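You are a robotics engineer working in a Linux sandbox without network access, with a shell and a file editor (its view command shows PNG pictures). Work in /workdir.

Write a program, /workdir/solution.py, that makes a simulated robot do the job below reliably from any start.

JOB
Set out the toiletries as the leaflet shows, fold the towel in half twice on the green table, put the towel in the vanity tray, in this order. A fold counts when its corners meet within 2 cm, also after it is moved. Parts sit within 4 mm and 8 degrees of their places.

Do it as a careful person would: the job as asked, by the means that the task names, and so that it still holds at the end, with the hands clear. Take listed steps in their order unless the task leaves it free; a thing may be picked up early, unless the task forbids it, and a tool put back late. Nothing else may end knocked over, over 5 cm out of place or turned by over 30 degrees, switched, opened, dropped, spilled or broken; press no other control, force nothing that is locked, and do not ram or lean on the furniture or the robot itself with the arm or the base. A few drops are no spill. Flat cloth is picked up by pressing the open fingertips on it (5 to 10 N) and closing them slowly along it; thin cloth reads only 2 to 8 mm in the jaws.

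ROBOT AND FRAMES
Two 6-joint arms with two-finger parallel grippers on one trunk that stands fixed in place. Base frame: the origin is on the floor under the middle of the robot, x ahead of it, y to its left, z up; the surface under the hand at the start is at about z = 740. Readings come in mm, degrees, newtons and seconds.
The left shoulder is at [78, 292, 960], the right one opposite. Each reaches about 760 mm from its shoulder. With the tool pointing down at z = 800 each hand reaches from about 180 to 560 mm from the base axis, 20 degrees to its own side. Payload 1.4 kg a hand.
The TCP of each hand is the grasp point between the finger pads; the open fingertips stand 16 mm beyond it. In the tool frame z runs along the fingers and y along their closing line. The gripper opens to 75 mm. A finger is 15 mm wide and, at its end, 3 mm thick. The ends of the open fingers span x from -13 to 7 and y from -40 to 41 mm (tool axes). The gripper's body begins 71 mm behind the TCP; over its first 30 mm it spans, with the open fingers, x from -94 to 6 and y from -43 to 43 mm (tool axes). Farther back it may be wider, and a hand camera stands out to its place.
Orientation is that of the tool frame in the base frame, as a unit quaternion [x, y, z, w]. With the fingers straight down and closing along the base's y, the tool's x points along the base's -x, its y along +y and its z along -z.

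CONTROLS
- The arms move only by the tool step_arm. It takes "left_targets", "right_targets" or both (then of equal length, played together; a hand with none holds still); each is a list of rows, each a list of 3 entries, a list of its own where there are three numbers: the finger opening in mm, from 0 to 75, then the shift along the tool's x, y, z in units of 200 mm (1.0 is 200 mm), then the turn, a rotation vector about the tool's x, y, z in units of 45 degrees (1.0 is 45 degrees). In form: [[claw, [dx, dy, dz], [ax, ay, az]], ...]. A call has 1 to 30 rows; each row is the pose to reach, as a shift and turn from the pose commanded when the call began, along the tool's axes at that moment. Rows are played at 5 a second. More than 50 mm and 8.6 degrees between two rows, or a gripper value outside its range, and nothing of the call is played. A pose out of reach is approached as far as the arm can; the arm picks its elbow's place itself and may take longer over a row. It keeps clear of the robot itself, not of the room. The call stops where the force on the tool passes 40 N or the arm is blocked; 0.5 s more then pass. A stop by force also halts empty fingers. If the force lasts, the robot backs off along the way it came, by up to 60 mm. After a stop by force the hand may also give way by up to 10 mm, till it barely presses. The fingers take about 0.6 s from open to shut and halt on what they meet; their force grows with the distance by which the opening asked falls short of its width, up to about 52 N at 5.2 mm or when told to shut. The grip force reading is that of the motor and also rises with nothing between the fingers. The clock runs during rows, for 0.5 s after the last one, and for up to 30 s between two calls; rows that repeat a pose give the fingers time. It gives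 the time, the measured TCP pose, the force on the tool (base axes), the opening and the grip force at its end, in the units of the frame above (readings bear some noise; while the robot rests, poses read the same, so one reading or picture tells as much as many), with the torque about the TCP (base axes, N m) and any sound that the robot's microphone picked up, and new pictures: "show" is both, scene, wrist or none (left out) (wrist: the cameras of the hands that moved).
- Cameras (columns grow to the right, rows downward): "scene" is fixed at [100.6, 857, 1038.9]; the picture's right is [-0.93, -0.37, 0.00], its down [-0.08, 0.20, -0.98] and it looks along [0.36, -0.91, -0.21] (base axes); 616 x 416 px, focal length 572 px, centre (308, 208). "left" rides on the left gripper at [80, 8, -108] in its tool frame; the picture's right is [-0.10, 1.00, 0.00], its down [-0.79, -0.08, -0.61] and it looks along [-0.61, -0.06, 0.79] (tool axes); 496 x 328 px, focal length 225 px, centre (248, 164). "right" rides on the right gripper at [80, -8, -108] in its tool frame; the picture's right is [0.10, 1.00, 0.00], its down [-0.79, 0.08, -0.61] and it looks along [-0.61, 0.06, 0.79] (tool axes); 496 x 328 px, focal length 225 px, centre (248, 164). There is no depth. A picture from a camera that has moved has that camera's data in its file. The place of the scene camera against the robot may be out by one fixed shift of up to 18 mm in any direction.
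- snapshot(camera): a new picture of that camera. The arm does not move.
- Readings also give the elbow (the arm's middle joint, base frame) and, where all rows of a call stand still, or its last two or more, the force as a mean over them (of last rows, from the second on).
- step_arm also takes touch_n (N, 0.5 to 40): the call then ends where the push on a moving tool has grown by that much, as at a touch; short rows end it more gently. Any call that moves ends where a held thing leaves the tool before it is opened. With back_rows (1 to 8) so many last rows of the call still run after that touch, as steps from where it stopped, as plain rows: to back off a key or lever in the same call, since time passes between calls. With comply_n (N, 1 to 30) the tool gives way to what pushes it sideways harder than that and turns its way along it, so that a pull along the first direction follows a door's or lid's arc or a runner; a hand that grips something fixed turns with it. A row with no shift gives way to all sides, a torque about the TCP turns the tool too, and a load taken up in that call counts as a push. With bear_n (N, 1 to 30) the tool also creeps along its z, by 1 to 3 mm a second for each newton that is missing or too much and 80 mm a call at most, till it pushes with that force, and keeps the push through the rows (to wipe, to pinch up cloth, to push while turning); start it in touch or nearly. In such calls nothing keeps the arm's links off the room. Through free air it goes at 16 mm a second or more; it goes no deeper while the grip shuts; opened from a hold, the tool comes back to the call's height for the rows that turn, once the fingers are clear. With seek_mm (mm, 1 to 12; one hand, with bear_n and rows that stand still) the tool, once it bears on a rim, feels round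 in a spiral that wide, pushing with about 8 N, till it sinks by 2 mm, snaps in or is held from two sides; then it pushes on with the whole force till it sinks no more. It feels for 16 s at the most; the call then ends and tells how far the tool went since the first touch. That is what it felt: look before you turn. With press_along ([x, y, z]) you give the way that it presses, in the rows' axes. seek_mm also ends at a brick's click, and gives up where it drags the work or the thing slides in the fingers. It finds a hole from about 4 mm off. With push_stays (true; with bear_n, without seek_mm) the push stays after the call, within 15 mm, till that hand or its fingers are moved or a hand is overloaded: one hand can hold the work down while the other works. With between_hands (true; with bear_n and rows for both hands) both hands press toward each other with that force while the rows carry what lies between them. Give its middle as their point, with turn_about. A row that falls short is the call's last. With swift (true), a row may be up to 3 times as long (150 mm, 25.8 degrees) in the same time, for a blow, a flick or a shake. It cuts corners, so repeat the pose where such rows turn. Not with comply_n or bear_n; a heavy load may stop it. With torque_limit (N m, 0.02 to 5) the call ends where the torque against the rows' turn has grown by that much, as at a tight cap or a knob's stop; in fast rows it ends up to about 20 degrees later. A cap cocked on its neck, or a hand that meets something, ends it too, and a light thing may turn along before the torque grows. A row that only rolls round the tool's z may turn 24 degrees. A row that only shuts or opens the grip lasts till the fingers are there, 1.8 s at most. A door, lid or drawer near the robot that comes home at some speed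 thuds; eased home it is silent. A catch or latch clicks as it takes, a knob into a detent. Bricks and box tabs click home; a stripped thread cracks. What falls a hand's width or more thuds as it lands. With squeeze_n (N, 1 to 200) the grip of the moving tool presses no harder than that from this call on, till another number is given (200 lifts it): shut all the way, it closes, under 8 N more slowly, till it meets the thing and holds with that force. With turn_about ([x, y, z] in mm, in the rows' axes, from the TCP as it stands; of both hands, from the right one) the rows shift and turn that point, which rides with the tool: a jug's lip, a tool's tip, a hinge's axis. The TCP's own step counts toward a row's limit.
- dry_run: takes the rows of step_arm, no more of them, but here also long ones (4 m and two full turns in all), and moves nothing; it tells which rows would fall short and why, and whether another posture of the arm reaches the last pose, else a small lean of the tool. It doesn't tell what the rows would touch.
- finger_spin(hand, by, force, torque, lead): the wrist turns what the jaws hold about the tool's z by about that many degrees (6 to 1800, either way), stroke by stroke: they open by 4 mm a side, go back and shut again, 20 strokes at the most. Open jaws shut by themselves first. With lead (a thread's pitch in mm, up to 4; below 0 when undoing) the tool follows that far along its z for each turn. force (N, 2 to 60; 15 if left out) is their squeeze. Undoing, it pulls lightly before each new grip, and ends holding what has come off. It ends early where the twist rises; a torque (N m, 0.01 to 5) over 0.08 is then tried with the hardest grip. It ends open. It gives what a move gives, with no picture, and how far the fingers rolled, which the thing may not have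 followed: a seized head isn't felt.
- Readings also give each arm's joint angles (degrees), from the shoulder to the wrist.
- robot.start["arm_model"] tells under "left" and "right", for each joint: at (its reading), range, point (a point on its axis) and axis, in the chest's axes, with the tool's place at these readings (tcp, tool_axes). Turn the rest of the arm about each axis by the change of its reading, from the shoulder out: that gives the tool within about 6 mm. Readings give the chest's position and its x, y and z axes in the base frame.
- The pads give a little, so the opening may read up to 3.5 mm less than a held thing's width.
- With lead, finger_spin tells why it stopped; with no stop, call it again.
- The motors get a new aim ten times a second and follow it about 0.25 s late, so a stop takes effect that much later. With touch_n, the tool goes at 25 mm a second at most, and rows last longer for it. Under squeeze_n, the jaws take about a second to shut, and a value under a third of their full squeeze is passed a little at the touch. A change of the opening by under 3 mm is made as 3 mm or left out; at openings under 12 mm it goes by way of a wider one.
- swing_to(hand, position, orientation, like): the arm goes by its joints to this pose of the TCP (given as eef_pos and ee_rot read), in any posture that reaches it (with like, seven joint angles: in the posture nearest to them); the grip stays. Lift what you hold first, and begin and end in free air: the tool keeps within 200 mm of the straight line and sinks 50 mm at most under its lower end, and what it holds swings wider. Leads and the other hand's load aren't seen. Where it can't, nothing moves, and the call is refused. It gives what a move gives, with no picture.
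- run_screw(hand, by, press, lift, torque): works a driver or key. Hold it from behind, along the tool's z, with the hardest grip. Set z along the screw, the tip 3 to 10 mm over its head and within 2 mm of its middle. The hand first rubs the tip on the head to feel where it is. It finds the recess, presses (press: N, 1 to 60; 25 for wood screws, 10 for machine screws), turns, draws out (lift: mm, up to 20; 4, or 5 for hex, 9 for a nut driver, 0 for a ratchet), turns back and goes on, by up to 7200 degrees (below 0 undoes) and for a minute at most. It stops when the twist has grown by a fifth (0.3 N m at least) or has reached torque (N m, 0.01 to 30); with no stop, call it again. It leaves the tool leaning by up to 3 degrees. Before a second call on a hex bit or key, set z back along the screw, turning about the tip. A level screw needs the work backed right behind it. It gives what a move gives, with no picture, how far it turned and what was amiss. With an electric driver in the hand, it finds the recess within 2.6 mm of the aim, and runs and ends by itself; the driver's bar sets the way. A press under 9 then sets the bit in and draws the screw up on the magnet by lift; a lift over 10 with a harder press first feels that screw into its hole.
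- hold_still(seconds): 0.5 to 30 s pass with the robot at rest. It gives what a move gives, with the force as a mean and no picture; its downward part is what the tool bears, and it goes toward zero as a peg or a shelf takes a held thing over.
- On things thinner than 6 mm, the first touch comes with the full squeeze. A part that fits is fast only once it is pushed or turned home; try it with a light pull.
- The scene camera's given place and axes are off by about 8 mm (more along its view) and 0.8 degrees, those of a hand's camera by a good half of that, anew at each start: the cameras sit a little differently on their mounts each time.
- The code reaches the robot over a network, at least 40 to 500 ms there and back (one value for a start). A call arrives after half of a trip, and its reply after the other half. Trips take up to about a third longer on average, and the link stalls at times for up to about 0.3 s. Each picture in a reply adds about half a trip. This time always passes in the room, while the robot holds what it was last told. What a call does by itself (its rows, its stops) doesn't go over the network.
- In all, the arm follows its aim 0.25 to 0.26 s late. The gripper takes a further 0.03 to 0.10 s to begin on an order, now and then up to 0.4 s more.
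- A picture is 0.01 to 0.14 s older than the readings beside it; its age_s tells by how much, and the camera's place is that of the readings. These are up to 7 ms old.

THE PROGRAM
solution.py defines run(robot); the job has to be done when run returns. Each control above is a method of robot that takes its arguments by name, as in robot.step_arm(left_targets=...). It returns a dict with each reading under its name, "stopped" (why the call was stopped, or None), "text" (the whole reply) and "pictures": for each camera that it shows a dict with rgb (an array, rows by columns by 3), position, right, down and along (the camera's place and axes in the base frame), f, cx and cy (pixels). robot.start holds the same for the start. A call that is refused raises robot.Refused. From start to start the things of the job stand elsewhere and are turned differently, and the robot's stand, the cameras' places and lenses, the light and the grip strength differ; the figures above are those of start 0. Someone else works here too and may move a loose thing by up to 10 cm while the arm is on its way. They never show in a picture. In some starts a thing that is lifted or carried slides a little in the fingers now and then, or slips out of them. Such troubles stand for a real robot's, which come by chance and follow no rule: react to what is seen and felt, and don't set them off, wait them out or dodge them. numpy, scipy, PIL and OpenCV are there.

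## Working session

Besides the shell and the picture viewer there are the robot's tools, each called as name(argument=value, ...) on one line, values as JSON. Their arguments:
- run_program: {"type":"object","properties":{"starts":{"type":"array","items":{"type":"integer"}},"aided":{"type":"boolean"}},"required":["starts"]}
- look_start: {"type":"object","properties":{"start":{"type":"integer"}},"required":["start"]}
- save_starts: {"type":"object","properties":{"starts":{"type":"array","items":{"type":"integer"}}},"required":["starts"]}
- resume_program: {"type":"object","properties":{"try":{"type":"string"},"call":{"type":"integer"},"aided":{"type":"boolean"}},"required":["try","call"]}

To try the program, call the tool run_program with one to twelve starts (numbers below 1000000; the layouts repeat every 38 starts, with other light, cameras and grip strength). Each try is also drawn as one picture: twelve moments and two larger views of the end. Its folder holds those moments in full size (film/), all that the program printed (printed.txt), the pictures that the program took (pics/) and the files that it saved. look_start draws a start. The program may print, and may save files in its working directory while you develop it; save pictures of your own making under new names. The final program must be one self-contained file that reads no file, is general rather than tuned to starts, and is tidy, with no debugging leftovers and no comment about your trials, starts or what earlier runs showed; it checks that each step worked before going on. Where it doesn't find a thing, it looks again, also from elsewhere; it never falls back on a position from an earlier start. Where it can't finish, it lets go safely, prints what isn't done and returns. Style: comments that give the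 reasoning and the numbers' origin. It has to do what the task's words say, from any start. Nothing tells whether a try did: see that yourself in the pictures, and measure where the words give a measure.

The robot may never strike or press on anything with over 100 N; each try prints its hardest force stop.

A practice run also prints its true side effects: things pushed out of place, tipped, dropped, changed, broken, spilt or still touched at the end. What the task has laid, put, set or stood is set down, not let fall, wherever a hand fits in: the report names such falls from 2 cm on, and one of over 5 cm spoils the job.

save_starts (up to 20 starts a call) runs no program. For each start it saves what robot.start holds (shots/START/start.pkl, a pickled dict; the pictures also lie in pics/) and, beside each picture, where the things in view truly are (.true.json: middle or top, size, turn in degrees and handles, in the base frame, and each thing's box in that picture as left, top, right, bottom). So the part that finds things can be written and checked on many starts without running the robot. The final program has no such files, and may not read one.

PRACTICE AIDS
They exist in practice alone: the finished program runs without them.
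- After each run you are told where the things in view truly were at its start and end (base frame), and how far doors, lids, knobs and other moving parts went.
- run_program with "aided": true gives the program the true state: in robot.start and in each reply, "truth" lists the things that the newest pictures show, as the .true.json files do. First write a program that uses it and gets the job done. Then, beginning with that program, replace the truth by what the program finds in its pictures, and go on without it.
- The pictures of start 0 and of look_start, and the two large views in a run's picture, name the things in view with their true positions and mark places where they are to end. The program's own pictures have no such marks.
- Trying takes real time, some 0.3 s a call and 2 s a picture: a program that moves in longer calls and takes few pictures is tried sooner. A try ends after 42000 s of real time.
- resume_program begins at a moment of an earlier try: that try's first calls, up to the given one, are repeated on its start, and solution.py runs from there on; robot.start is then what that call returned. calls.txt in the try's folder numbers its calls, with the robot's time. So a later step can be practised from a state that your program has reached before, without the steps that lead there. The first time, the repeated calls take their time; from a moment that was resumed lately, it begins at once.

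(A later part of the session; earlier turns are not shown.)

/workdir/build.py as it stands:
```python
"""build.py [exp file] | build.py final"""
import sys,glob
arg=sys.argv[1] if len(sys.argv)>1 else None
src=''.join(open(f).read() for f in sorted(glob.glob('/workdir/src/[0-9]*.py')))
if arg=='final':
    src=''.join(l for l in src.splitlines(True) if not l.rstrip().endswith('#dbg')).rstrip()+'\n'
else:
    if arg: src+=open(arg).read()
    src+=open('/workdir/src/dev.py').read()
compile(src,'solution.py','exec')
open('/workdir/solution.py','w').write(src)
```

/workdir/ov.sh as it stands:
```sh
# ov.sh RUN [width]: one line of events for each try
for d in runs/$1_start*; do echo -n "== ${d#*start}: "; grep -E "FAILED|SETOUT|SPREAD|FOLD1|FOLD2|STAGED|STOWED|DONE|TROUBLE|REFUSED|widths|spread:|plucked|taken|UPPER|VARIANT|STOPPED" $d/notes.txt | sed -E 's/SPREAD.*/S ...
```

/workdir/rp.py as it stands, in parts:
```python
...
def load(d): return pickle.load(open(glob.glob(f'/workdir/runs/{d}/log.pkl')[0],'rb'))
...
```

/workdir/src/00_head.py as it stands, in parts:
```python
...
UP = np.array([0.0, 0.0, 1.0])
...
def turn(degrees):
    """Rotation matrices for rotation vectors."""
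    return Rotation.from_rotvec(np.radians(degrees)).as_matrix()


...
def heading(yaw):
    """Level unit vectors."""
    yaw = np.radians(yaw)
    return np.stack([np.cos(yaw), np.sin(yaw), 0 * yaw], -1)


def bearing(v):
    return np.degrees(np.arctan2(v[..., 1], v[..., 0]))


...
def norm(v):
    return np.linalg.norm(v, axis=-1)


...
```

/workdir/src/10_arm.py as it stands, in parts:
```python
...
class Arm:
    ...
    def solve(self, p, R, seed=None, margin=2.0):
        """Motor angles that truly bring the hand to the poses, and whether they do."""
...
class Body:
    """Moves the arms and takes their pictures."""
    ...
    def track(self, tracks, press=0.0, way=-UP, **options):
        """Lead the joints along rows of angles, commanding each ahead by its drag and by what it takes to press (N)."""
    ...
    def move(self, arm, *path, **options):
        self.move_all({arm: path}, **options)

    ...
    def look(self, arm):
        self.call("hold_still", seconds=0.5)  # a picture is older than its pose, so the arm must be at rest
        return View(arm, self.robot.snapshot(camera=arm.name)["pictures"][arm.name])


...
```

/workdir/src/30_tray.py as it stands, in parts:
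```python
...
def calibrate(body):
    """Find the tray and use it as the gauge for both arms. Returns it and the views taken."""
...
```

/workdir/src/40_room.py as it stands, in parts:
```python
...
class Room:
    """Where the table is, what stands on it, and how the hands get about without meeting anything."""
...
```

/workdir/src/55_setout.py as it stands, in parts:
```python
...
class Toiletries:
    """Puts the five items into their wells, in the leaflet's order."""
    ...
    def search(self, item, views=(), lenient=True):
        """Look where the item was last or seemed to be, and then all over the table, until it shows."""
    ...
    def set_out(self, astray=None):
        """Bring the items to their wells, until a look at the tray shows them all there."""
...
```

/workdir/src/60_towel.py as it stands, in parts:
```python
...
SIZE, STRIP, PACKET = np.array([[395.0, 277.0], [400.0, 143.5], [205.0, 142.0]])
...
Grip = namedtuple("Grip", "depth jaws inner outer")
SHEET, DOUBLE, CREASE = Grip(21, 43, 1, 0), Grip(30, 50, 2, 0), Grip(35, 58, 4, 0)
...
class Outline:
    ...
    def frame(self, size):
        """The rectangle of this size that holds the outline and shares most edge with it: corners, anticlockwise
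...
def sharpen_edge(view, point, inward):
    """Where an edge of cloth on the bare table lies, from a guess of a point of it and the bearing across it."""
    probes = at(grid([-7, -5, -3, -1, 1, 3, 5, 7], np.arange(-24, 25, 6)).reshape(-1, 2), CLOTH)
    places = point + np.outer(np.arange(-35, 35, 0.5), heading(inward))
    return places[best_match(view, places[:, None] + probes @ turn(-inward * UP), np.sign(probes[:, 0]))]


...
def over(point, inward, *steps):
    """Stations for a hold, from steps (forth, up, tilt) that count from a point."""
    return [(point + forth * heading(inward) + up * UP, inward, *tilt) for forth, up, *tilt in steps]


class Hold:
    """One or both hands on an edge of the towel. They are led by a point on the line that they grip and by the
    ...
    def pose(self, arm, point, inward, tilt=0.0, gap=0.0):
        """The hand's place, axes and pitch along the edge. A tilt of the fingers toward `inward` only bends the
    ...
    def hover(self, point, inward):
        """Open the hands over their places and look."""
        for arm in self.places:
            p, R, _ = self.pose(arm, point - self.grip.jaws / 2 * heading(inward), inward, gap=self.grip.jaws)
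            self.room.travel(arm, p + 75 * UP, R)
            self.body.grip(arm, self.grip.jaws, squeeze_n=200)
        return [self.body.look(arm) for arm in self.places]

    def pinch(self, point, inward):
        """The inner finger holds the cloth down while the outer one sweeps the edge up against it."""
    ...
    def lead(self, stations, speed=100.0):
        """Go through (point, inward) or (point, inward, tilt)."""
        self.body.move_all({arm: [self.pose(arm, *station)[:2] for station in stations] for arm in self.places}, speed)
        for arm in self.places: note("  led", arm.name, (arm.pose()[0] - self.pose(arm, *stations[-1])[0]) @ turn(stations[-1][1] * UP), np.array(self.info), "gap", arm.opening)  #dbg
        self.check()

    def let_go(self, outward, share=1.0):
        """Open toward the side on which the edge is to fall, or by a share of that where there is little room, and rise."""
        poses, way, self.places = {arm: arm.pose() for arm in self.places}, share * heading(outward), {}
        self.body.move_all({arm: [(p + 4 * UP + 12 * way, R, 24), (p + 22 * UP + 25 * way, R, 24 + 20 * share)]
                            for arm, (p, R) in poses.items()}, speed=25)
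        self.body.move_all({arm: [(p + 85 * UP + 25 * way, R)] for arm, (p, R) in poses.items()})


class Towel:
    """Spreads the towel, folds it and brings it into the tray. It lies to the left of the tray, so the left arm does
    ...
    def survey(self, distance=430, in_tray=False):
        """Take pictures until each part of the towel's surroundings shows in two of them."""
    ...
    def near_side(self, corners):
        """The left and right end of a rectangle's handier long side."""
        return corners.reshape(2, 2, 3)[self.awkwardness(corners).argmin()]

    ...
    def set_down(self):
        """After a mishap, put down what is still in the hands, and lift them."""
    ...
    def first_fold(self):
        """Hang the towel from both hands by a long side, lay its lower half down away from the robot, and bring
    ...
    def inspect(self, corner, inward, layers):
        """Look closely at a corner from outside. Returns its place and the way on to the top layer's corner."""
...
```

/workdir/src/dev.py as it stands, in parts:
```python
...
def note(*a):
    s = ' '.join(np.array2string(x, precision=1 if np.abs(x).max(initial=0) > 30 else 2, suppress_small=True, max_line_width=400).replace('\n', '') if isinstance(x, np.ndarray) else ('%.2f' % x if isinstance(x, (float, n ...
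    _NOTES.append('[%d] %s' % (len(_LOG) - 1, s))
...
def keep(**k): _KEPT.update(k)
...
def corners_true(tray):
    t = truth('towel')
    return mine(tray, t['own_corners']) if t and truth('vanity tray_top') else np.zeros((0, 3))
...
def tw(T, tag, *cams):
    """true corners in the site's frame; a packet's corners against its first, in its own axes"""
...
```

run_program(starts=[167,168,169,170,172,173,174,175,176,177,178,179], aided=true)

```text
start 167: the program ran to its end; ended at 687 s after 446 calls; force stops 0; side effects: none; picture: runs/049_start167/film.png
truly, at the start (base frame, mm): lotion bottle middle [565.0, 114.0, 779.0], turned 4.0 degrees; mouthwash bottle middle [372.0, -79.0, 779.0], turned -161.0 degrees; bath gel bottle middle [460.0, -393.0, 779.0], turned -28.0 degrees; dental kit middle [347.0, -332.0, 785.0], turned -27.0 degrees; wrapped soap middle [381.0, -211.0, 750.0], turned -54.0 degrees; towel middle [590.0, 283.0, 762.0], its own corners [[591.0, 318.0, 743.0], [655.0, 212.0, 744.0], [584.0, 178.0, 767.0], [499.0, 371.0, 743.0]], 27% lying open; green table top [680.0, 120.0, 740.0], turned -90.0 degrees; vanity tray top [570.0, -141.0, 746.0], turned -90.0 degrees; vanity tray middle [570.0, -175.0, 752.0], turned -90.0 degrees
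truly, at the end (base frame, mm): lotion bottle middle [680.0, -278.0, 787.0], turned -38.0 degrees; mouthwash bottle middle [630.0, -278.0, 787.0], turned 159.0 degrees; bath gel bottle middle [579.0, -279.0, 787.0], turned -18.0 degrees; dental kit middle [531.0, -279.0, 793.0], turned -90.0 degrees; wrapped soap middle [469.0, -279.0, 768.0], turned -66.0 degrees; towel middle [525.0, -149.0, 760.0], its own corners [[456.0, -58.0, 749.0], [452.0, -67.0, 767.0], [462.0, -51.0, 761.0], [457.0, -54.0, 756.0]], 26% lying open; green table top [680.0, 120.0, 740.0], turned -90.0 degrees; vanity tray top [570.0, -141.0, 746.0], turned -90.0 degrees; vanity tray middle [570.0, -175.0, 752.0], turned -90.0 degrees

start 168: the program ran to its end; ended at 1148 s after 718 calls; force stops 0; side effects: none; picture: runs/049_start168/film.png
truly, at the start (base frame, mm): lotion bottle middle [335.0, 105.0, 779.0], turned 105.0 degrees; mouthwash bottle middle [391.0, 128.0, 779.0], turned -112.0 degrees; bath gel bottle middle [267.0, -137.0, 779.0], turned -45.0 degrees; dental kit middle [266.0, -340.0, 785.0], turned 44.0 degrees; wrapped soap middle [391.0, -355.0, 750.0], turned -179.0 degrees; towel middle [445.0, 325.0, 762.0], its own corners [[455.0, 360.0, 743.0], [507.0, 245.0, 744.0], [432.0, 222.0, 775.0], [371.0, 429.0, 743.0]], 28% lying open; green table top [580.0, 120.0, 740.0], turned -90.0 degrees; vanity tray top [470.0, -141.0, 746.0], turned -90.0 degrees; vanity tray middle [470.0, -175.0, 752.0], turned -90.0 degrees
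truly, at the end (base frame, mm): lotion bottle middle [579.0, -278.0, 787.0], turned 52.0 degrees; mouthwash bottle middle [530.0, -279.0, 787.0], turned -165.0 degrees; bath gel bottle middle [479.0, -279.0, 787.0], turned -82.0 degrees; dental kit middle [431.0, -278.0, 793.0], turned 90.0 degrees; wrapped soap middle [370.0, -279.0, 768.0], turned -122.0 degrees; towel middle [431.0, -149.0, 760.0], its own corners [[368.0, -56.0, 749.0], [373.0, -55.0, 769.0], [382.0, -42.0, 767.0], [371.0, -53.0, 754.0]], 26% lying open; green table top [580.0, 120.0, 740.0], turned -90.0 degrees; vanity tray top [470.0, -141.0, 746.0], turned -90.0 degrees; vanity tray middle [470.0, -175.0, 752.0], turned -90.0 degrees

start 169: the program ran to its end; ended at 864 s after 543 calls; force stops 0; side effects: none; picture: runs/049_start169/film.png
truly, at the start (base frame, mm): lotion bottle middle [343.0, 144.0, 779.0], turned -38.0 degrees; mouthwash bottle middle [360.0, -269.0, 779.0], turned 141.0 degrees; bath gel bottle middle [286.0, 198.0, 779.0], turned 143.0 degrees; dental kit middle [213.0, -78.0, 785.0], turned -50.0 degrees; wrapped soap middle [214.0, -268.0, 750.0], turned 136.0 degrees; towel middle [309.0, 397.0, 760.0], its own corners [[325.0, 437.0, 743.0], [358.0, 317.0, 744.0], [266.0, 276.0, 743.0], [247.0, 525.0, 743.0]], 32% lying open; green table top [530.0, 220.0, 740.0], turned -90.0 degrees; vanity tray top [420.0, -41.0, 746.0], turned -90.0 degrees; vanity tray middle [420.0, -75.0, 752.0], turned -90.0 degrees; leaflet middle [702.0, 84.0, 873.0], turned -97.0 degrees
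truly, at the end (base frame, mm): lotion bottle middle [530.0, -177.0, 787.0], turned -76.0 degrees; mouthwash bottle middle [479.0, -178.0, 787.0], turned 138.0 degrees; bath gel bottle middle [431.0, -178.0, 787.0], turned 80.0 degrees; dental kit middle [379.0, -179.0, 793.0], turned -90.0 degrees; wrapped soap middle [321.0, -180.0, 768.0], turned -133.0 degrees; towel middle [376.0, -48.0, 760.0], its own corners [[308.0, 39.0, 749.0], [304.0, 39.0, 769.0], [306.0, 50.0, 763.0], [308.0, 44.0, 755.0]], 26% lying open; green table top [530.0, 220.0, 740.0], turned -90.0 degrees; vanity tray top [420.0, -41.0, 746.0], turned -90.0 degrees; vanity tray middle [420.0, -75.0, 752.0], turned -90.0 degrees

start 170: the program ran to its end; ended at 1116 s after 568 calls; force stops 0; side effects: none; picture: runs/049_start170/film.png
truly, at the start (base frame, mm): lotion bottle middle [430.0, 13.0, 779.0], turned 128.0 degrees; mouthwash bottle middle [344.0, -117.0, 779.0], turned 152.0 degrees; bath gel bottle middle [405.0, -411.0, 779.0], turned -161.0 degrees; dental kit middle [360.0, -515.0, 785.0], turned 126.0 degrees; wrapped soap middle [334.0, -284.0, 750.0], turned 35.0 degrees; towel middle [524.0, 188.0, 762.0], its own corners [[514.0, 224.0, 743.0], [621.0, 156.0, 743.0], [572.0, 96.0, 769.0], [410.0, 230.0, 743.0]], 28% lying open; green table top [630.0, 70.0, 740.0], turned -90.0 degrees; vanity tray top [520.0, -191.0, 746.0], turned -90.0 degrees; vanity tray middle [520.0, -225.0, 752.0], turned -90.0 degrees
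truly, at the end (base frame, mm): lotion bottle middle [630.0, -329.0, 787.0], turned 93.0 degrees; mouthwash bottle middle [581.0, -328.0, 787.0], turned 118.0 degrees; bath gel bottle middle [531.0, -329.0, 787.0], turned -145.0 degrees; dental kit middle [479.0, -328.0, 793.0], turned -90.0 degrees; wrapped soap middle [419.0, -329.0, 768.0], turned 17.0 degrees; towel middle [477.0, -193.0, 760.0], its own corners [[403.0, -111.0, 749.0], [401.0, -107.0, 767.0], [406.0, -97.0, 761.0], [407.0, -105.0, 755.0]], 26% lying open; green table top [630.0, 70.0, 740.0], turned -90.0 degrees; vanity tray top [520.0, -191.0, 746.0], turned -90.0 degrees; vanity tray middle [520.0, -225.0, 752.0], turned -90.0 degrees

start 172: the program ran to its end; ended at 921 s after 540 calls; force stops 0; side effects: none; picture: runs/049_start172/film.png
truly, at the start (base frame, mm): lotion bottle middle [345.0, -52.0, 779.0], turned -56.0 degrees; mouthwash bottle middle [310.0, -337.0, 779.0], turned -49.0 degrees; bath gel bottle middle [333.0, -175.0, 779.0], turned 53.0 degrees; dental kit middle [319.0, -260.0, 785.0], turned 114.0 degrees; wrapped soap middle [366.0, -526.0, 750.0], turned -54.0 degrees; towel middle [447.0, 196.0, 763.0], its own corners [[444.0, 230.0, 743.0], [530.0, 156.0, 743.0], [480.0, 97.0, 760.0], [348.0, 262.0, 743.0]], 28% lying open; green table top [630.0, 20.0, 740.0], turned -90.0 degrees; vanity tray top [520.0, -241.0, 746.0], turned -90.0 degrees; vanity tray middle [520.0, -275.0, 752.0], turned -90.0 degrees
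truly, at the end (base frame, mm): lotion bottle middle [629.0, -378.0, 787.0], turned -112.0 degrees; mouthwash bottle middle [579.0, -379.0, 787.0], turned -17.0 degrees; bath gel bottle middle [529.0, -379.0, 787.0], turned 32.0 degrees; dental kit middle [481.0, -379.0, 793.0], turned 90.0 degrees; wrapped soap middle [419.0, -379.0, 768.0], turned -13.0 degrees; towel middle [485.0, -249.0, 760.0], its own corners [[424.0, -156.0, 749.0], [427.0, -156.0, 769.0], [432.0, -144.0, 761.0], [425.0, -152.0, 756.0]], 25% lying open; green table top [630.0, 20.0, 740.0], turned -90.0 degrees; vanity tray top [520.0, -241.0, 746.0], turned -90.0 degrees; vanity tray middle [520.0, -275.0, 752.0], turned -90.0 degrees

start 173: the program ran to its end; ended at 3625 s after 1781 calls; force stops 0; side effects: none; picture: runs/049_start173/film.png
truly, at the start (base frame, mm): lotion bottle middle [396.0, -180.0, 779.0], turned -53.0 degrees; mouthwash bottle middle [417.0, 122.0, 779.0], turned -24.0 degrees; bath gel bottle middle [454.0, 18.0, 779.0], turned 48.0 degrees; dental kit middle [509.0, -386.0, 785.0], turned -48.0 degrees; wrapped soap middle [368.0, -276.0, 750.0], turned -147.0 degrees; towel middle [524.0, 220.0, 762.0], its own corners [[530.0, 251.0, 743.0], [578.0, 137.0, 744.0], [502.0, 116.0, 774.0], [445.0, 323.0, 743.0]], 28% lying open; green table top [680.0, 120.0, 740.0], turned -90.0 degrees; vanity tray top [570.0, -141.0, 746.0], turned -90.0 degrees; vanity tray middle [570.0, -175.0, 752.0], turned -90.0 degrees
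truly, at the end (base frame, mm): lotion bottle middle [680.0, -278.0, 787.0], turned -80.0 degrees; mouthwash bottle middle [629.0, -278.0, 787.0], turned -73.0 degrees; bath gel bottle middle [581.0, -279.0, 787.0], turned 15.0 degrees; dental kit middle [531.0, -279.0, 793.0], turned -90.0 degrees; wrapped soap middle [470.0, -279.0, 768.0], turned -142.0 degrees; towel middle [526.0, -147.0, 759.0], its own corners [[449.0, -67.0, 764.0], [463.0, -57.0, 749.0], [466.0, -55.0, 755.0], [454.0, -52.0, 764.0]], 26% lying open; green table top [680.0, 120.0, 740.0], turned -90.0 degrees; vanity tray top [570.0, -141.0, 746.0], turned -90.0 degrees; vanity tray middle [570.0, -175.0, 752.0], turned -90.0 degrees

start 174: the program ran to its end; ended at 896 s after 510 calls; force stops 0; side effects: none; picture: runs/049_start174/film.png
truly, at the start (base frame, mm): lotion bottle middle [378.0, -177.0, 779.0], turned 95.0 degrees; mouthwash bottle middle [452.0, 44.0, 779.0], turned 46.0 degrees; bath gel bottle middle [420.0, -435.0, 779.0], turned -170.0 degrees; dental kit middle [345.0, 7.0, 785.0], turned 165.0 degrees; wrapped soap middle [372.0, -329.0, 750.0], turned -96.0 degrees; towel middle [472.0, 293.0, 761.0], its own corners [[464.0, 331.0, 743.0], [558.0, 251.0, 744.0], [507.0, 189.0, 768.0], [365.0, 355.0, 743.0]], 29% lying open; green table top [680.0, 120.0, 740.0], turned -90.0 degrees; vanity tray top [570.0, -141.0, 746.0], turned -90.0 degrees; vanity tray middle [570.0, -175.0, 752.0], turned -90.0 degrees
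truly, at the end (base frame, mm): lotion bottle middle [681.0, -279.0, 787.0], turned 79.0 degrees; mouthwash bottle middle [631.0, -278.0, 787.0], turned 10.0 degrees; bath gel bottle middle [581.0, -277.0, 787.0], turned -147.0 degrees; dental kit middle [531.0, -279.0, 793.0], turned 91.0 degrees; wrapped soap middle [469.0, -279.0, 768.0], turned -94.0 degrees; towel middle [522.0, -149.0, 759.0], its own corners [[452.0, -62.0, 749.0], [453.0, -62.0, 771.0], [453.0, -49.0, 760.0], [456.0, -60.0, 755.0]], 26% lying open; green table top [680.0, 120.0, 740.0], turned -90.0 degrees; vanity tray top [570.0, -141.0, 746.0], turned -90.0 degrees; vanity tray middle [570.0, -175.0, 752.0], turned -90.0 degrees

start 175: the program ran to its end; ended at 1569 s after 932 calls; force stops 0; side effects: none; picture: runs/049_start175/film.png
truly, at the start (base frame, mm): lotion bottle middle [308.0, 37.0, 779.0], turned 128.0 degrees; mouthwash bottle middle [266.0, -391.0, 779.0], turned 173.0 degrees; bath gel bottle middle [288.0, -279.0, 779.0], turned 34.0 degrees; dental kit middle [292.0, -184.0, 785.0], turned 89.0 degrees; wrapped soap middle [342.0, -373.0, 750.0], turned -21.0 degrees; towel middle [373.0, 190.0, 763.0], its own corners [[360.0, 222.0, 743.0], [464.0, 166.0, 744.0], [421.0, 100.0, 769.0], [254.0, 226.0, 743.0]], 28% lying open; green table top [580.0, 120.0, 740.0], turned -90.0 degrees; vanity tray top [470.0, -141.0, 746.0], turned -90.0 degrees; vanity tray middle [470.0, -175.0, 752.0], turned -90.0 degrees; leaflet middle [759.0, 123.0, 873.0], turned -80.0 degrees
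truly, at the end (base frame, mm): lotion bottle middle [580.0, -278.0, 787.0], turned 71.0 degrees; mouthwash bottle middle [531.0, -279.0, 787.0], turned -133.0 degrees; bath gel bottle middle [481.0, -278.0, 787.0], turned 29.0 degrees; dental kit middle [430.0, -279.0, 793.0], turned 90.0 degrees; wrapped soap middle [370.0, -279.0, 768.0], turned 8.0 degrees; towel middle [432.0, -138.0, 759.0], its own corners [[373.0, -44.0, 765.0], [369.0, -52.0, 782.0], [371.0, -43.0, 780.0], [372.0, -44.0, 772.0]], 26% lying open; green table top [580.0, 120.0, 740.0], turned -90.0 degrees; vanity tray top [470.0, -141.0, 746.0], turned -90.0 degrees; vanity tray middle [470.0, -175.0, 752.0], turned -90.0 degrees

start 176: the program ran to its end; ended at 746 s after 507 calls; force stops 0; side effects: none; picture: runs/049_start176/film.png
truly, at the start (base frame, mm): lotion bottle middle [374.0, 115.0, 779.0], turned -24.0 degrees; mouthwash bottle middle [302.0, 210.0, 779.0], turned 65.0 degrees; bath gel bottle middle [290.0, -28.0, 779.0], turned -127.0 degrees; dental kit middle [269.0, -82.0, 785.0], turned 88.0 degrees; wrapped soap middle [295.0, -299.0, 750.0], turned -167.0 degrees; towel middle [425.0, 376.0, 762.0], its own corners [[419.0, 413.0, 743.0], [514.0, 333.0, 744.0], [456.0, 277.0, 770.0], [318.0, 435.0, 743.0]], 29% lying open; green table top [580.0, 220.0, 740.0], turned -90.0 degrees; vanity tray top [470.0, -41.0, 746.0], turned -90.0 degrees; vanity tray middle [470.0, -75.0, 752.0], turned -90.0 degrees
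truly, at the end (base frame, mm): lotion bottle middle [581.0, -178.0, 787.0], turned -65.0 degrees; mouthwash bottle middle [531.0, -179.0, 787.0], turned 8.0 degrees; bath gel bottle middle [480.0, -179.0, 787.0], turned -152.0 degrees; dental kit middle [430.0, -179.0, 793.0], turned 91.0 degrees; wrapped soap middle [370.0, -178.0, 768.0], turned -110.0 degrees; towel middle [426.0, -43.0, 759.0], its own corners [[359.0, 44.0, 749.0], [356.0, 46.0, 766.0], [355.0, 54.0, 761.0], [361.0, 50.0, 755.0]], 26% lying open; green table top [580.0, 220.0, 740.0], turned -90.0 degrees; vanity tray top [470.0, -41.0, 746.0], turned -90.0 degrees; vanity tray middle [470.0, -75.0, 752.0], turned -90.0 degrees

start 177: the program ran to its end; ended at 862 s after 521 calls; force stops 0; side effects: none; picture: runs/049_start177/film.png
truly, at the start (base frame, mm): lotion bottle middle [414.0, 38.0, 779.0], turned 131.0 degrees; mouthwash bottle middle [493.0, -455.0, 779.0], turned -11.0 degrees; bath gel bottle middle [328.0, -167.0, 779.0], turned -65.0 degrees; dental kit middle [344.0, -353.0, 785.0], turned -90.0 degrees; wrapped soap middle [349.0, -498.0, 750.0], turned 59.0 degrees; towel middle [490.0, 155.0, 762.0], its own corners [[499.0, 188.0, 743.0], [491.0, 34.0, 743.0], [488.0, 47.0, 752.0], [420.0, 258.0, 743.0]], 31% lying open; green table top [630.0, 20.0, 740.0], turned -90.0 degrees; vanity tray top [520.0, -241.0, 746.0], turned -90.0 degrees; vanity tray middle [520.0, -275.0, 752.0], turned -90.0 degrees
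truly, at the end (base frame, mm): lotion bottle middle [630.0, -378.0, 787.0], turned 69.0 degrees; mouthwash bottle middle [581.0, -379.0, 787.0], turned -10.0 degrees; bath gel bottle middle [530.0, -378.0, 787.0], turned -94.0 degrees; dental kit middle [481.0, -379.0, 793.0], turned -90.0 degrees; wrapped soap middle [419.0, -378.0, 768.0], turned 89.0 degrees; towel middle [478.0, -244.0, 759.0], its own corners [[411.0, -162.0, 749.0], [409.0, -149.0, 765.0], [405.0, -148.0, 760.0], [414.0, -151.0, 754.0]], 26% lying open; green table top [630.0, 20.0, 740.0], turned -90.0 degrees; vanity tray top [520.0, -241.0, 746.0], turned -90.0 degrees; vanity tray middle [520.0, -275.0, 752.0], turned -90.0 degrees

start 178: the program ran to its end; ended at 1180 s after 666 calls; force stops 0; side effects: none; picture: runs/049_start178/film.png
truly, at the start (base frame, mm): lotion bottle middle [380.0, -43.0, 779.0], turned -157.0 degrees; mouthwash bottle middle [368.0, -458.0, 779.0], turned -52.0 degrees; bath gel bottle middle [427.0, 29.0, 779.0], turned 111.0 degrees; dental kit middle [266.0, -412.0, 785.0], turned 105.0 degrees; wrapped soap middle [279.0, -288.0, 750.0], turned -2.0 degrees; towel middle [427.0, 111.0, 764.0], its own corners [[442.0, 132.0, 743.0], [488.0, 38.0, 743.0], [413.0, -4.0, 799.0], [351.0, 206.0, 743.0]], 29% lying open; green table top [580.0, 20.0, 740.0], turned -90.0 degrees; vanity tray top [470.0, -241.0, 746.0], turned -90.0 degrees; vanity tray middle [470.0, -275.0, 752.0], turned -90.0 degrees
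truly, at the end (base frame, mm): lotion bottle middle [581.0, -379.0, 787.0], turned 148.0 degrees; mouthwash bottle middle [531.0, -379.0, 787.0], turned -21.0 degrees; bath gel bottle middle [481.0, -379.0, 787.0], turned 54.0 degrees; dental kit middle [429.0, -379.0, 793.0], turned 90.0 degrees; wrapped soap middle [370.0, -379.0, 768.0], turned -71.0 degrees; towel middle [427.0, -245.0, 759.0], its own corners [[362.0, -161.0, 751.0], [365.0, -150.0, 770.0], [366.0, -143.0, 766.0], [362.0, -152.0, 757.0]], 26% lying open; green table top [580.0, 20.0, 740.0], turned -90.0 degrees; vanity tray top [470.0, -241.0, 746.0], turned -90.0 degrees; vanity tray middle [470.0, -275.0, 752.0], turned -90.0 degrees

start 179: the program ran to its end; ended at 894 s after 575 calls; force stops 0; side effects: none; picture: runs/049_start179/film.png
truly, at the start (base frame, mm): lotion bottle middle [306.0, 49.0, 779.0], turned 71.0 degrees; mouthwash bottle middle [393.0, 148.0, 779.0], turned -16.0 degrees; bath gel bottle middle [375.0, 214.0, 779.0], turned 80.0 degrees; dental kit middle [314.0, -73.0, 785.0], turned -21.0 degrees; wrapped soap middle [325.0, -300.0, 750.0], turned -52.0 degrees; towel middle [502.0, 281.0, 761.0], its own corners [[509.0, 315.0, 743.0], [551.0, 198.0, 744.0], [473.0, 180.0, 775.0], [433.0, 384.0, 743.0]], 30% lying open; green table top [630.0, 170.0, 740.0], turned -90.0 degrees; vanity tray top [520.0, -91.0, 746.0], turned -90.0 degrees; vanity tray middle [520.0, -125.0, 752.0], turned -90.0 degrees
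truly, at the end (base frame, mm): lotion bottle middle [630.0, -228.0, 787.0], turned 13.0 degrees; mouthwash bottle middle [580.0, -227.0, 787.0], turned 10.0 degrees; bath gel bottle middle [531.0, -228.0, 787.0], turned 30.0 degrees; dental kit middle [481.0, -229.0, 793.0], turned -89.0 degrees; wrapped soap middle [421.0, -229.0, 768.0], turned -45.0 degrees; towel middle [471.0, -95.0, 759.0], its own corners [[403.0, -4.0, 749.0], [403.0, -8.0, 767.0], [407.0, 4.0, 760.0], [406.0, -1.0, 755.0]], 26% lying open; green table top [630.0, 170.0, 740.0], turned -90.0 degrees; vanity tray top [520.0, -91.0, 746.0], turned -90.0 degrees; vanity tray middle [520.0, -125.0, 752.0], turned -90.0 degrees
```

```bash
cd /workdir; python3 an8.py 049 | cut -c1-200; bash ov.sh 049 900 | sed 's/STOPPED (\(.\)[a-z]* hand): the held thing left the tool/slip\1/g' | grep -E "168|173|175|178"; for s in 168 178 177; do grep -E "FOLD1|FOLD2|STAGED|STOWED|inset|laid|pinched|down" runs/049_start$s/notes.txt | tail -11| cut -c1-160; echo; done
```

```text
049_start167 [ 1  9 -3 11] [ 2  8  3 10 -6 -7] 19 [ 1  4  6  7 -4 -9] 18
049_start168 [ 1  6 -3 12] [ 1  6  9 20  3  4] 21 [ 3  3 13 15  5  1] 19
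049_start169 [-1  8 -1 14] [-1  8 -3 17 -3  6] 17 [ 0  5 -2 11 -4  0] 11
049_start170 [ 4  9  1 15] [ 4  8  4 16 -1  8] 16 [ 4  6  4 14 -2  4] 14
049_start172 [-1  8 -3 10] [-1  8  4 19  1  6] 19 [ 1  4  7 13  3  0] 14
049_start173 [ 3  8 -4 13] [  4   6  -9   9 -10  -6] 18 [  3   2  -8   6 -14  -9] 20
049_start174 [ 3  6 -5 10] [ 3  5 -1 18  0  4] 18 [ 4  2  2 13  1  0] 13
049_start175 [-4  2 -1 11] [-4  3 -8  6 -6 -6] 12 [-1  0 -2  1 -4 -8] 9
049_start176 [ 2  6 -3 14] [ 1  5 -4 10 -2  2] 10 [ 2  6 -4 10 -3  2] 10
049_start177 [ 4  9 -5 15] [ 4  9 -5 12  5 10] 13 [ 4 11 -5 14 -1 13] 14
049_start178 [ 0 12 -3 13] [-1 12  4 22  3 12] 22 [ 0  9  4 18  3 11] 18
049_start179 [ 3  8 -4 10] [ 3  7  1 12  0  2] 12 [ 3  3  4  8  0 -4] 12
[ 1.2  7.6 -2.8 12.3  1.2  7.1 -0.4 14.2 -1.3  2.9 16.8  2.   4.6  1.6 10.8 -1.7  0.1 14.9]
[2.3 2.3 1.7 1.8 2.5 2.2 5.3 4.8 4.2 6.  3.8 1.7 3.  5.7 4.5 4.7 6.8 3.6]
== 168: [245] SETOUT [393] taken [472] taken [572] SPREAD [600] FOLD1 [6, 12] [613] widths [142.2 141.2] [637] FOLD2 [22] [685] STAGED 21 [711] STOWED 19 [718] DONE 
== 173: [119] slipr [123] TROUBLE (right hand): the held thing left the tool [266] SETOUT [366] SPREAD [395] FOLD1 [6, 9] [405] widths [140.5 143.7] [429] FOLD2 [22] [443] FAILED 2 corners do not meet [465] plucked [466] spread: the towel is not in the fingers [555] plucked [666] plucked [1018] FAILED 0 the towel could not be spread out [1336] plucked [1451] plucked [1580] FAILED 0 the towel could not be spread out [1637] SPREAD [1665] FOLD1 [14, 9] [1678] widths [142. 139.4] [1702] FOLD2 [18] [1748] STAGED 18 [1774] STOWED 20 [1781] DONE 
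== 175: [224] SETOUT [365] taken [367] slipr [369] spread: (right hand): the held thing left the tool [480] plucked [786] SPREAD [814] FOLD1 [5, 11] [827] widths [139.9 144.7] [851] FOLD2 [12] [899] STAGED 12 [925] STOWED 9 [932] DONE 
== 178: [322] SETOUT [466] taken [518] SPREAD [546] FOLD1 [12, 13] [559] widths [142.1 141.4] [583] FOLD2 [23] [633] STAGED 23 [659] STOWED 18 [666] DONE 
[600] FOLD1 [[-5,193,3],[-2,-201,3],[-5,-189,10],[-4,199,6]]   D [6, 12]
[616]   inset 2 [-0.04 -0.5   0.  ] True
[619]   inset 2 [7.03 6.47 0.  ] True
[628] pinched [[-5,193,3],[9,-198,8],[1,-189,17],[-4,199,7]] tips [[59,-166,6]] D [6, 12]
[634] down [[-4,193,3],[12,-15,49],[12,9,36],[1,6,4]] tips [[61,175,28]] D [24]
[637] FOLD2 [[-4,193,3],[3,4,18],[9,20,12],[1,6,4]]   D [22]
[651]   inset 4 [  1.47 -14.73   0.  ] True
[685] STAGED mid [-48. 307.] axis 90 -178 size 195 132 top 772.00 z0 3 [[5,-3,18],[20,-9,12],[6,-1,4]] D 21
[694] pinched mid [-48. 309.] axis 90 179 size 189 124 top 786.00 z0 3 [[5,-3,18],[21,-10,12],[6,-2,4]] D 23
[697] laid mid [-39.  29.] axis 85 174 size 172 127 top 810.00 z0 9 [[1,-5,20],[15,-13,18],[3,-3,5]] D 19
[711] STOWED mid [-39.  26.] axis 85 175 size 189 130 top 790.00 z0 9 [[1,-5,20],[15,-13,18],[3,-3,5]] D 19

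[546] FOLD1 [[-10,199,8],[-16,-193,3],[-19,-180,9],[-10,211,15]]   D [12, 13]
[562]   inset 2 [ 0.79 -2.09  0.  ] True
[565]   inset 2 [5.81 7.43 0.  ] True
[574] pinched [[-10,199,8],[-11,-187,18],[-19,-176,19],[-10,211,15]] tips [[42,-160,4]] D [12, 14]
[580] down [[-10,200,7],[18,-29,51],[9,9,36],[0,11,8]] tips [[58,182,27]] D [43]
[583] FOLD2 [[-10,200,4],[3,12,17],[4,22,9],[-1,12,5]]   D [23]
[597]   inset 4 [ -0.31 -10.04   0.  ] True
[633] STAGED mid [-42. 311.] axis 90 -179 size 196 134 top 775.00 z0 4 [[13,-3,17],[23,-3,10],[12,2,5]] D 23
[642] pinched mid [-43. 313.] axis 89 178 size 191 123 top 784.00 z0 4 [[13,-3,17],[23,-4,10],[12,1,5]] D 23
[645] laid mid [-42.  33.] axis 90 177 size 177 127 top 806.00 z0 11 [[11,-3,19],[18,-4,15],[9,0,6]] D 18
[659] STOWED mid [-43.  30.] axis 89 -179 size 194 131 top 786.00 z0 11 [[11,-3,19],[18,-4,15],[9,0,6]] D 18

[402] FOLD1 [[-14,206,3],[-7,-189,3],[-12,-174,9],[-10,215,11]]   D [10, 16]
[418]   inset 2 [ 8. -0.  0.] True
[421]   inset 2 [ 0.  13.5  0. ] True
[430] pinched [[-14,206,3],[8,-180,28],[-5,-170,26],[-10,215,11]] tips [[55,-155,5]] D [10, 16]
[436] down [[-14,206,3],[13,-7,47],[0,0,39],[4,9,9]] tips [[49,191,26]] D [18]
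[439] FOLD2 [[-14,206,3],[5,10,17],[-5,12,11],[4,9,5]]   D [13]
[453]   inset 4 [ 2.  -1.5  0. ] True
[488] STAGED mid [-40. 305.] axis 92 -177 size 188 140 top 781.00 z0 3 [[10,-4,17],[12,5,11],[9,-4,5]] D 12
[497] pinched mid [-42. 309.] axis 90 177 size 180 133 top 788.00 z0 3 [[9,-4,17],[12,4,11],[9,-4,5]] D 12
[500] laid mid [-42.  34.] axis 92 178 size 174 132 top 806.00 z0 9 [[13,1,17],[14,5,11],[11,-4,5]] D 15
[514] STOWED mid [-42.  31.] axis 93 -177 size 191 136 top 787.00 z0 9 [[13,1,16],[14,5,11],[11,-4,5]] D 15
```

```bash
cd /workdir && ls exp* 2>/dev/null | tr '\n' ' '; cat > an13.py <<'E'
"""second fold: what predicts the result"""
import re,sys,glob,numpy as np
np.set_printoptions(precision=1,suppress=True,linewidth=180)
R=[];N=[]
for r in sys.argv[1:]:
  for d in sorted(glob.glob(f'runs/{r}_start*')):
    S={}
    for l in open(d+'/notes.txt'):
        m=re.match(r'\[\d+\] (FOLD1|pinched|down|FOLD2) (\[\[\S+)(?: tips (\S+))?',l)
        g=re.search(r'pinch left .* gap (\S+)',l)
        if g: gap=float(g[1])
        g=re.search(r'\] site \[(.*?)\] (\S+)',l)
        if g: site=np.r_[np.array(g[1].split(),float)[:2],float(g[2])]
        if m:
            S[m[1]]=np.array(eval(m[2]),float); S[m[1]+'t']=np.array(eval(m[3]),float)[0] if m[3] else None
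            if m[1]=='FOLD2':
                P=S['FOLD1']; L=sorted(np.flatnonzero(P[:,1]>0),key=lambda i:P[i,2]); mate={0:1,1:0,2:3,3:2}; o=[L[0],L[1],mate[L[1]],mate[L[0]]]
                Q=S['FOLD2'].copy(); Q[1:]+=Q[0]; Q=Q[o]; P=P[o]
                if np.abs(Q-Q[0]).max()>50: continue
                N.append(d[5:]); R.append(np.r_[(P[1]-P[0])[:2],(P[2]-P[3])[:2],(S['pinchedt']-P[3])[:2],S['downt']-np.r_[Q[0,:2],0],gap,(P[3]-P[0])[0],(Q[2]-Q[0])[:2],(Q[3]-Q[0])[:2],site])
R=np.array(R)
if len(R)<14:
    for n,r in zip(N,R): print(n,r.round().astype(int))
names='Lx Ly Rx Ry px py dx dy dz gap skew ix iy tx ty sx sy syaw'.split()
print(names); print(R.mean(0)); print(R.std(0))
C=np.corrcoef(R.T)
np.set_printoptions(precision=2)
for k in range(11,15): print(names[k],' '.join('%s %.2f'%(n,c) for n,c in zip(names,C[k]) if .35<abs(c)<1))
x=R[:,6]-R[:,4]; y=R[:,5]+R[:,7]
print('pred x',x.std(),'res top',(R[:,13]-x).std(),'inner',(R[:,11]-x-R[:,2]).std(),'pred y',y.std(),'res top',(R[:,14]-y).std(),'inner',(R[:,12]-y+R[:,3]).std())
E
python3 an13.py 047 048 049; python3 -c "
import pickle;s=pickle.load(open('/workdir/shots/0/start.pkl','rb'));print(s['arm_model']['left']['range'])"
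```

```text
e1.py e10.py e11.py e12.py e13.py e14.py e15.py e16.py e17.py e18.py e19.py e2.py e20.py e21.py e22.py e23.py e24.py e25.py e26.py e27.py e3.py e4.py e5.py e6.py e7.py e8.py e9.py lib.txt lib2.txt tmp.py towel_old.txt towel_v2.txt towel_v3.txt towel_v4.txt towel_v5.txt towel_v6.txt towel_v7.txt ['Lx', 'Ly', 'Rx', 'Ry', 'px', 'py', 'dx', 'dy', 'dz', 'gap', 'skew', 'ix', 'iy', 'tx', 'ty', 'sx', 'sy', 'syaw']
[  1.    6.2  -1.7  11.2  61.9  33.3  63.5 -18.4  26.    4.7   4.1  -0.2  12.5  -1.8   0.5 317.  276.3   0.4]
[ 1.9  2.2  3.4  2.4  2.9  1.9  3.2  3.2  2.2  0.6  8.3  5.2  4.6  4.3  5.2 50.  64.7  7.5]
ix Rx 0.44 iy 0.44 tx 0.39
iy dy 0.37 dz 0.35 ix 0.44 ty 0.68
tx ix 0.39 sx -0.36
ty Ly 0.46 Ry 0.53 dy 0.46 dz 0.43 skew -0.38 iy 0.68
pred x 3.131871553918048 res top 4.905684602284657 inner 4.1859621397944515 pred y 4.379212466431661 res top 5.388758149153267 inner 5.339325827497707
[[-148.0, 173.0], [-88.0, 118.0], [0.0, 0.0], [2.0, 175.0], [-88.0, 88.0], [2.0, 178.0], [-118.0, 118.0]]
```

```bash
cd /workdir && ls -t exp | head -40 | tr '\n' ' '; for v in exp/towel_v[4-7].txt; do echo "== $v"; awk '/def second_fold/{c=1} c&&/arc|lead|let_go/{print} /def (find|stow|pack)/{c=0}' $v | cut -c1-200; done; grep -l -i "variant" exp/* ; cat exp/e27.py | head -50
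```

```text
towel_v7.txt e27.py towel_v6.txt towel_v5.txt e26.py towel_v4.txt e20.py e25.py tmp.py e24.py e23.py e22.py e21.py lib2.txt towel_v3.txt e19.py lib.txt e18.py e17.py e16.py e15.py towel_v2.txt e14.py e13.py towel_old.txt e11.py e12.py e10.py e9.py e8.py e7.py e6.py e5.py e4.py e3.py e2.py e1.py == exp/towel_v4.txt
        arc = [(-7 - (radius - 7) * np.cos(a), 7 * a + 0.8 * radius * np.sin(a), -hold.tilt * min(a / 2, 1))
        hold.lead(over((left + right) / 2, inward, *arc), speed=70)
        hold.lead(over(left, inward, (-tab, 40, -hold.tilt), (-tab, 20, -hold.tilt)), speed=40)
        hold.let_go(inward)
== exp/towel_v5.txt
        arc = [(-7 - (radius - 7) * np.cos(a), 7 * a + 0.8 * radius * np.sin(a), -hold.tilt * min(a / 2, 1))
        hold.lead(over((left + right) / 2, inward, *arc), speed=70)
        hold.lead(over(left, inward, (-tab, 40, -hold.tilt), (-tab, 20, -hold.tilt)), speed=40)
        hold.let_go(inward)
== exp/towel_v6.txt
        radius = SIZE[0] / 2 - depth  # the arc stays lower than that, so that it does not pull at the half that lies
        arc = [(-7 - (radius - 7) * np.cos(a), 7 * a + 0.8 * radius * np.sin(a), -hold.tilt * min(a / 2, 1))
        hold.lead(over((left + right) / 2, inward, *arc), speed=70)
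        hold.lead(over(left, inward, (-depth, 40, -hold.tilt), (-depth, 20, -hold.tilt)), speed=40)
        hold.let_go(inward)
== exp/towel_v7.txt
        radius = SIZE[0] / 2 - depth  # the arc stays lower than that, so that it does not pull at the half that lies
        arc = [(-7 - (radius - 7) * np.cos(a), 7 * a + 0.8 * radius * np.sin(a), -hold.tilt * min(a / 2, 1))
        hold.lead(over((left + right) / 2, inward, *arc), speed=70)
        hold.lead(over(left, inward, (-depth, 40, -hold.tilt), (-depth, 20, -hold.tilt)), speed=40)
        hold.let_go(inward)
exp/e26.py
exp/e27.py
def run(robot):
    global SHEET, OUTERS, SWING
    h = int(robot.start['pictures']['left']['rgb'].astype(int).sum())
    body = Body(robot); keep(body=body)
    tray, views = calibrate(body)
    room = Room(body, tray, views); keep(tray=tray, room=room)
    T = Towel(room); keep(towel=T)
    X = Toiletries(room, views, T)
    X.set_out(); note('SETOUT')
    for k in range(6):
        SWING = k == 0
        SHEET = SHEET._replace(depth=(21, 19, 23)[(h + k // 2) % 3]); OUTERS = np.roll([1.5, 2, 1], h // 3 + k)
        note('VARIANT', 'upper' if T.creased else SHEET.depth)
        try:
            T.first_fold()
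            if k in (1, 3):
                OUTERS = np.roll(OUTERS, 1)
                if T.runway(Hold(room, SHEET, T.span(SIZE[0]), T.site)) is None: continue
                taken = T.take_upper_edge()
                if taken: T.hold.places = T.span(SIZE[0]); T.lay_out(*taken)
                else: break
        except Failure as e:
            note('FAILED', e); T.set_down()
        if len(_LOG) > 1000: break
    T.folds = int(T.creased)
    if len(_LOG) < 1100: T.put_away()
    room.park(*body.arms)
_spread = Towel.survey
def _survey(self, *a, **k):
    if len(_LOG) > 1300: raise RuntimeError('enough')
    return _spread(self, *a, **k)
Towel.survey = _survey
```

```bash
cd /workdir && cp src/60_towel.py exp/towel_v8.txt && cat > exp/e28.py <<'E'
def pin(hold, outward, press=2.5):
    (arm,), way = hold.places, heading(outward); hold.places = {}
    p, R = arm.pose()
    across = R[:, 1] * np.sign(R[:, 1] @ way)
    gaps = np.r_[0, 0, 0, np.linspace(8, 56, 9)]
    hold.body.track({arm: (arm.solve(p + np.maximum(gaps[:, None] - 4, 0) / 2 * across, R, arm.q)[0], gaps)}, press=press)
    note('  pinned', (arm.pose()[0] - p - 26 * across) @ turn(outward * UP), arm.force)
    p, R = arm.pose()
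    hold.body.move(arm, (p + 25 * UP, R), speed=30)
    hold.body.move(arm, (p + 85 * UP, R))
def land(T, v, hold, left, inward, d):
    t = -hold.tilt
    if v == 'A': hold.lead(over(left, inward, (-d, 40, t), (-d, 20, t)), speed=40)
    if v == 'B': hold.lead(over(left, inward, (-d, 40, t + 6), (-d, 17, t + 12)), speed=40)
    if v == 'C': hold.lead(over(left, inward, (-d - 22, 40, t + 6), (-d - 12, 26, t + 12), (-d, 22, t + 12), (-d, 17, t + 12)), speed=30)
    if v == 'D': hold.lead(over(left, inward, (-d - 5, 45, t - 30), (-d, 22, t - 45)), speed=40)
    tw(T, 'down', 'left')
    pin(hold, inward) if v in 'BC' else hold.let_go(inward)
def trial(self, v, short):
    outline, depth = self.survey(), DOUBLE.depth
    left, right = self.near_side(outline.frame(STRIP))
    inward = bearing(left - right)
    left, right = self.inspect(left, inward - 135, 2)[0], self.inspect(right, inward - 45, 2)[0]
    P = corners_true(self.room.tray)
    inward = bearing(left - right)
    left, right = left + 66 * heading(inward - 90), right + 66 * heading(inward - 90)
    self.hold = hold = Hold(self.room, DOUBLE, {self.arm: 0.0}, (right, inward), (left, inward))
    right = sharpen_edge(hold.hover(right + depth * heading(inward), inward)[0], right, inward)
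    hold.pinch(right + depth * heading(inward), inward)
    gap = self.arm.opening
    radius = (SIZE[0] - short) / 2 - depth
    arc = [(-short / 2 - 7 - (radius - 7) * np.cos(a), 7 * a + 0.8 * radius * np.sin(a), -hold.tilt * min(a / 2, 1)) for a in np.radians(np.arange(20, 161, 20))]
    hold.lead(over((left + right) / 2, inward, *arc), speed=70)
    left = sharpen_edge(self.body.look(self.arm), left, inward + 180)
    land(self, v, hold, left, inward, depth + 3 + short)
    self.body.look(self.arm)
    Q = corners_true(self.room.tray)
    F = turn((inward - 90) * UP); P, Qo = (P - left) @ F, (Q - left) @ F
    L = sorted(np.flatnonzero(P[:, 1] > -200), key=lambda i: P[i, 2]); mate = {0: 1, 1: 0, 2: 3, 3: 2}; o = [L[0], L[1], mate[L[1]], mate[L[0]]]
    note('TRIAL', v, short, 'gap', gap, 'R', (P[o[2]] - P[o[3]])[:2].round(), 'moved', (Qo[o[0]] - P[o[0]])[:2].round(), 'second', (Qo[o[1]] - P[o[1]])[:2].round(),
         'inner', ((Qo[o[2]] - Qo[o[0]]) + [0, short, 0]).round(), 'top', ((Qo[o[3]] - Qo[o[0]]) + [0, short, 0]).round())
    self.middle, self.axis = left - SIZE[0] / 4 * heading(inward), inward
    if not short: return
    end = left + (Qo[o[2:], 1].mean() - 33) * heading(inward)
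    back = inward + 180
    self.hold = hold = Hold(self.room, Grip(33, 52, 4, 3), {self.arm: 0.0}, (end, back), (right, back))
    hold.hover(end, back); hold.pinch(end, back)
    goal = right + 26 * heading(inward); r = norm(goal - end) / 2
    hold.lead(over((goal + end) / 2, back, *[(-r * np.cos(a), 15 + 0.7 * r * np.sin(a)) for a in np.radians(np.arange(20, 161, 20))], (r + 8, 22), (r + 8, 12)), speed=70)
    hold.let_go(back)
    self.middle = (left + right) / 2
    self.body.look(self.arm)
    Q = (corners_true(self.room.tray) - left) @ F
    note('UNFOLDED', (Q[o[1]] - Q[o[0]]).round(), (Q[o[2]] - Q[o[3]]).round(), (Q[o[3]] - Q[o[0]]).round())
    if max(norm(Q[o[1]] - Q[o[0]]), norm(Q[o[2]] - Q[o[3]])) > 32 or norm(Q[o[3]] - Q[o[0]]) < 370: raise RuntimeError('spoilt')
def run(robot):
    h = int(robot.start['pictures']['left']['rgb'].astype(int).sum())
    body = Body(robot); keep(body=body)
    tray, views = calibrate(body)
    room = Room(body, tray, views); keep(tray=tray, room=room)
    T = Towel(room); keep(towel=T)
    X = Toiletries(room, views, T)
    X.set_out(); note('SETOUT')
    for k in range(3):
        try: T.first_fold(); break
        except Failure as e: note('FAILED', e); T.set_down()
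    for k in range(9):
        trial(T, 'ABCD'[(h + k) % 4], 60 * (k < 8))
_spread = Towel.survey
def _survey(self, *a, **k):
    if len(_LOG) > 1100: raise RuntimeError('enough')
    return _spread(self, *a, **k)
Towel.survey = _survey
E
python3 build.py exp/e28.py
```

```text
(no output)
```

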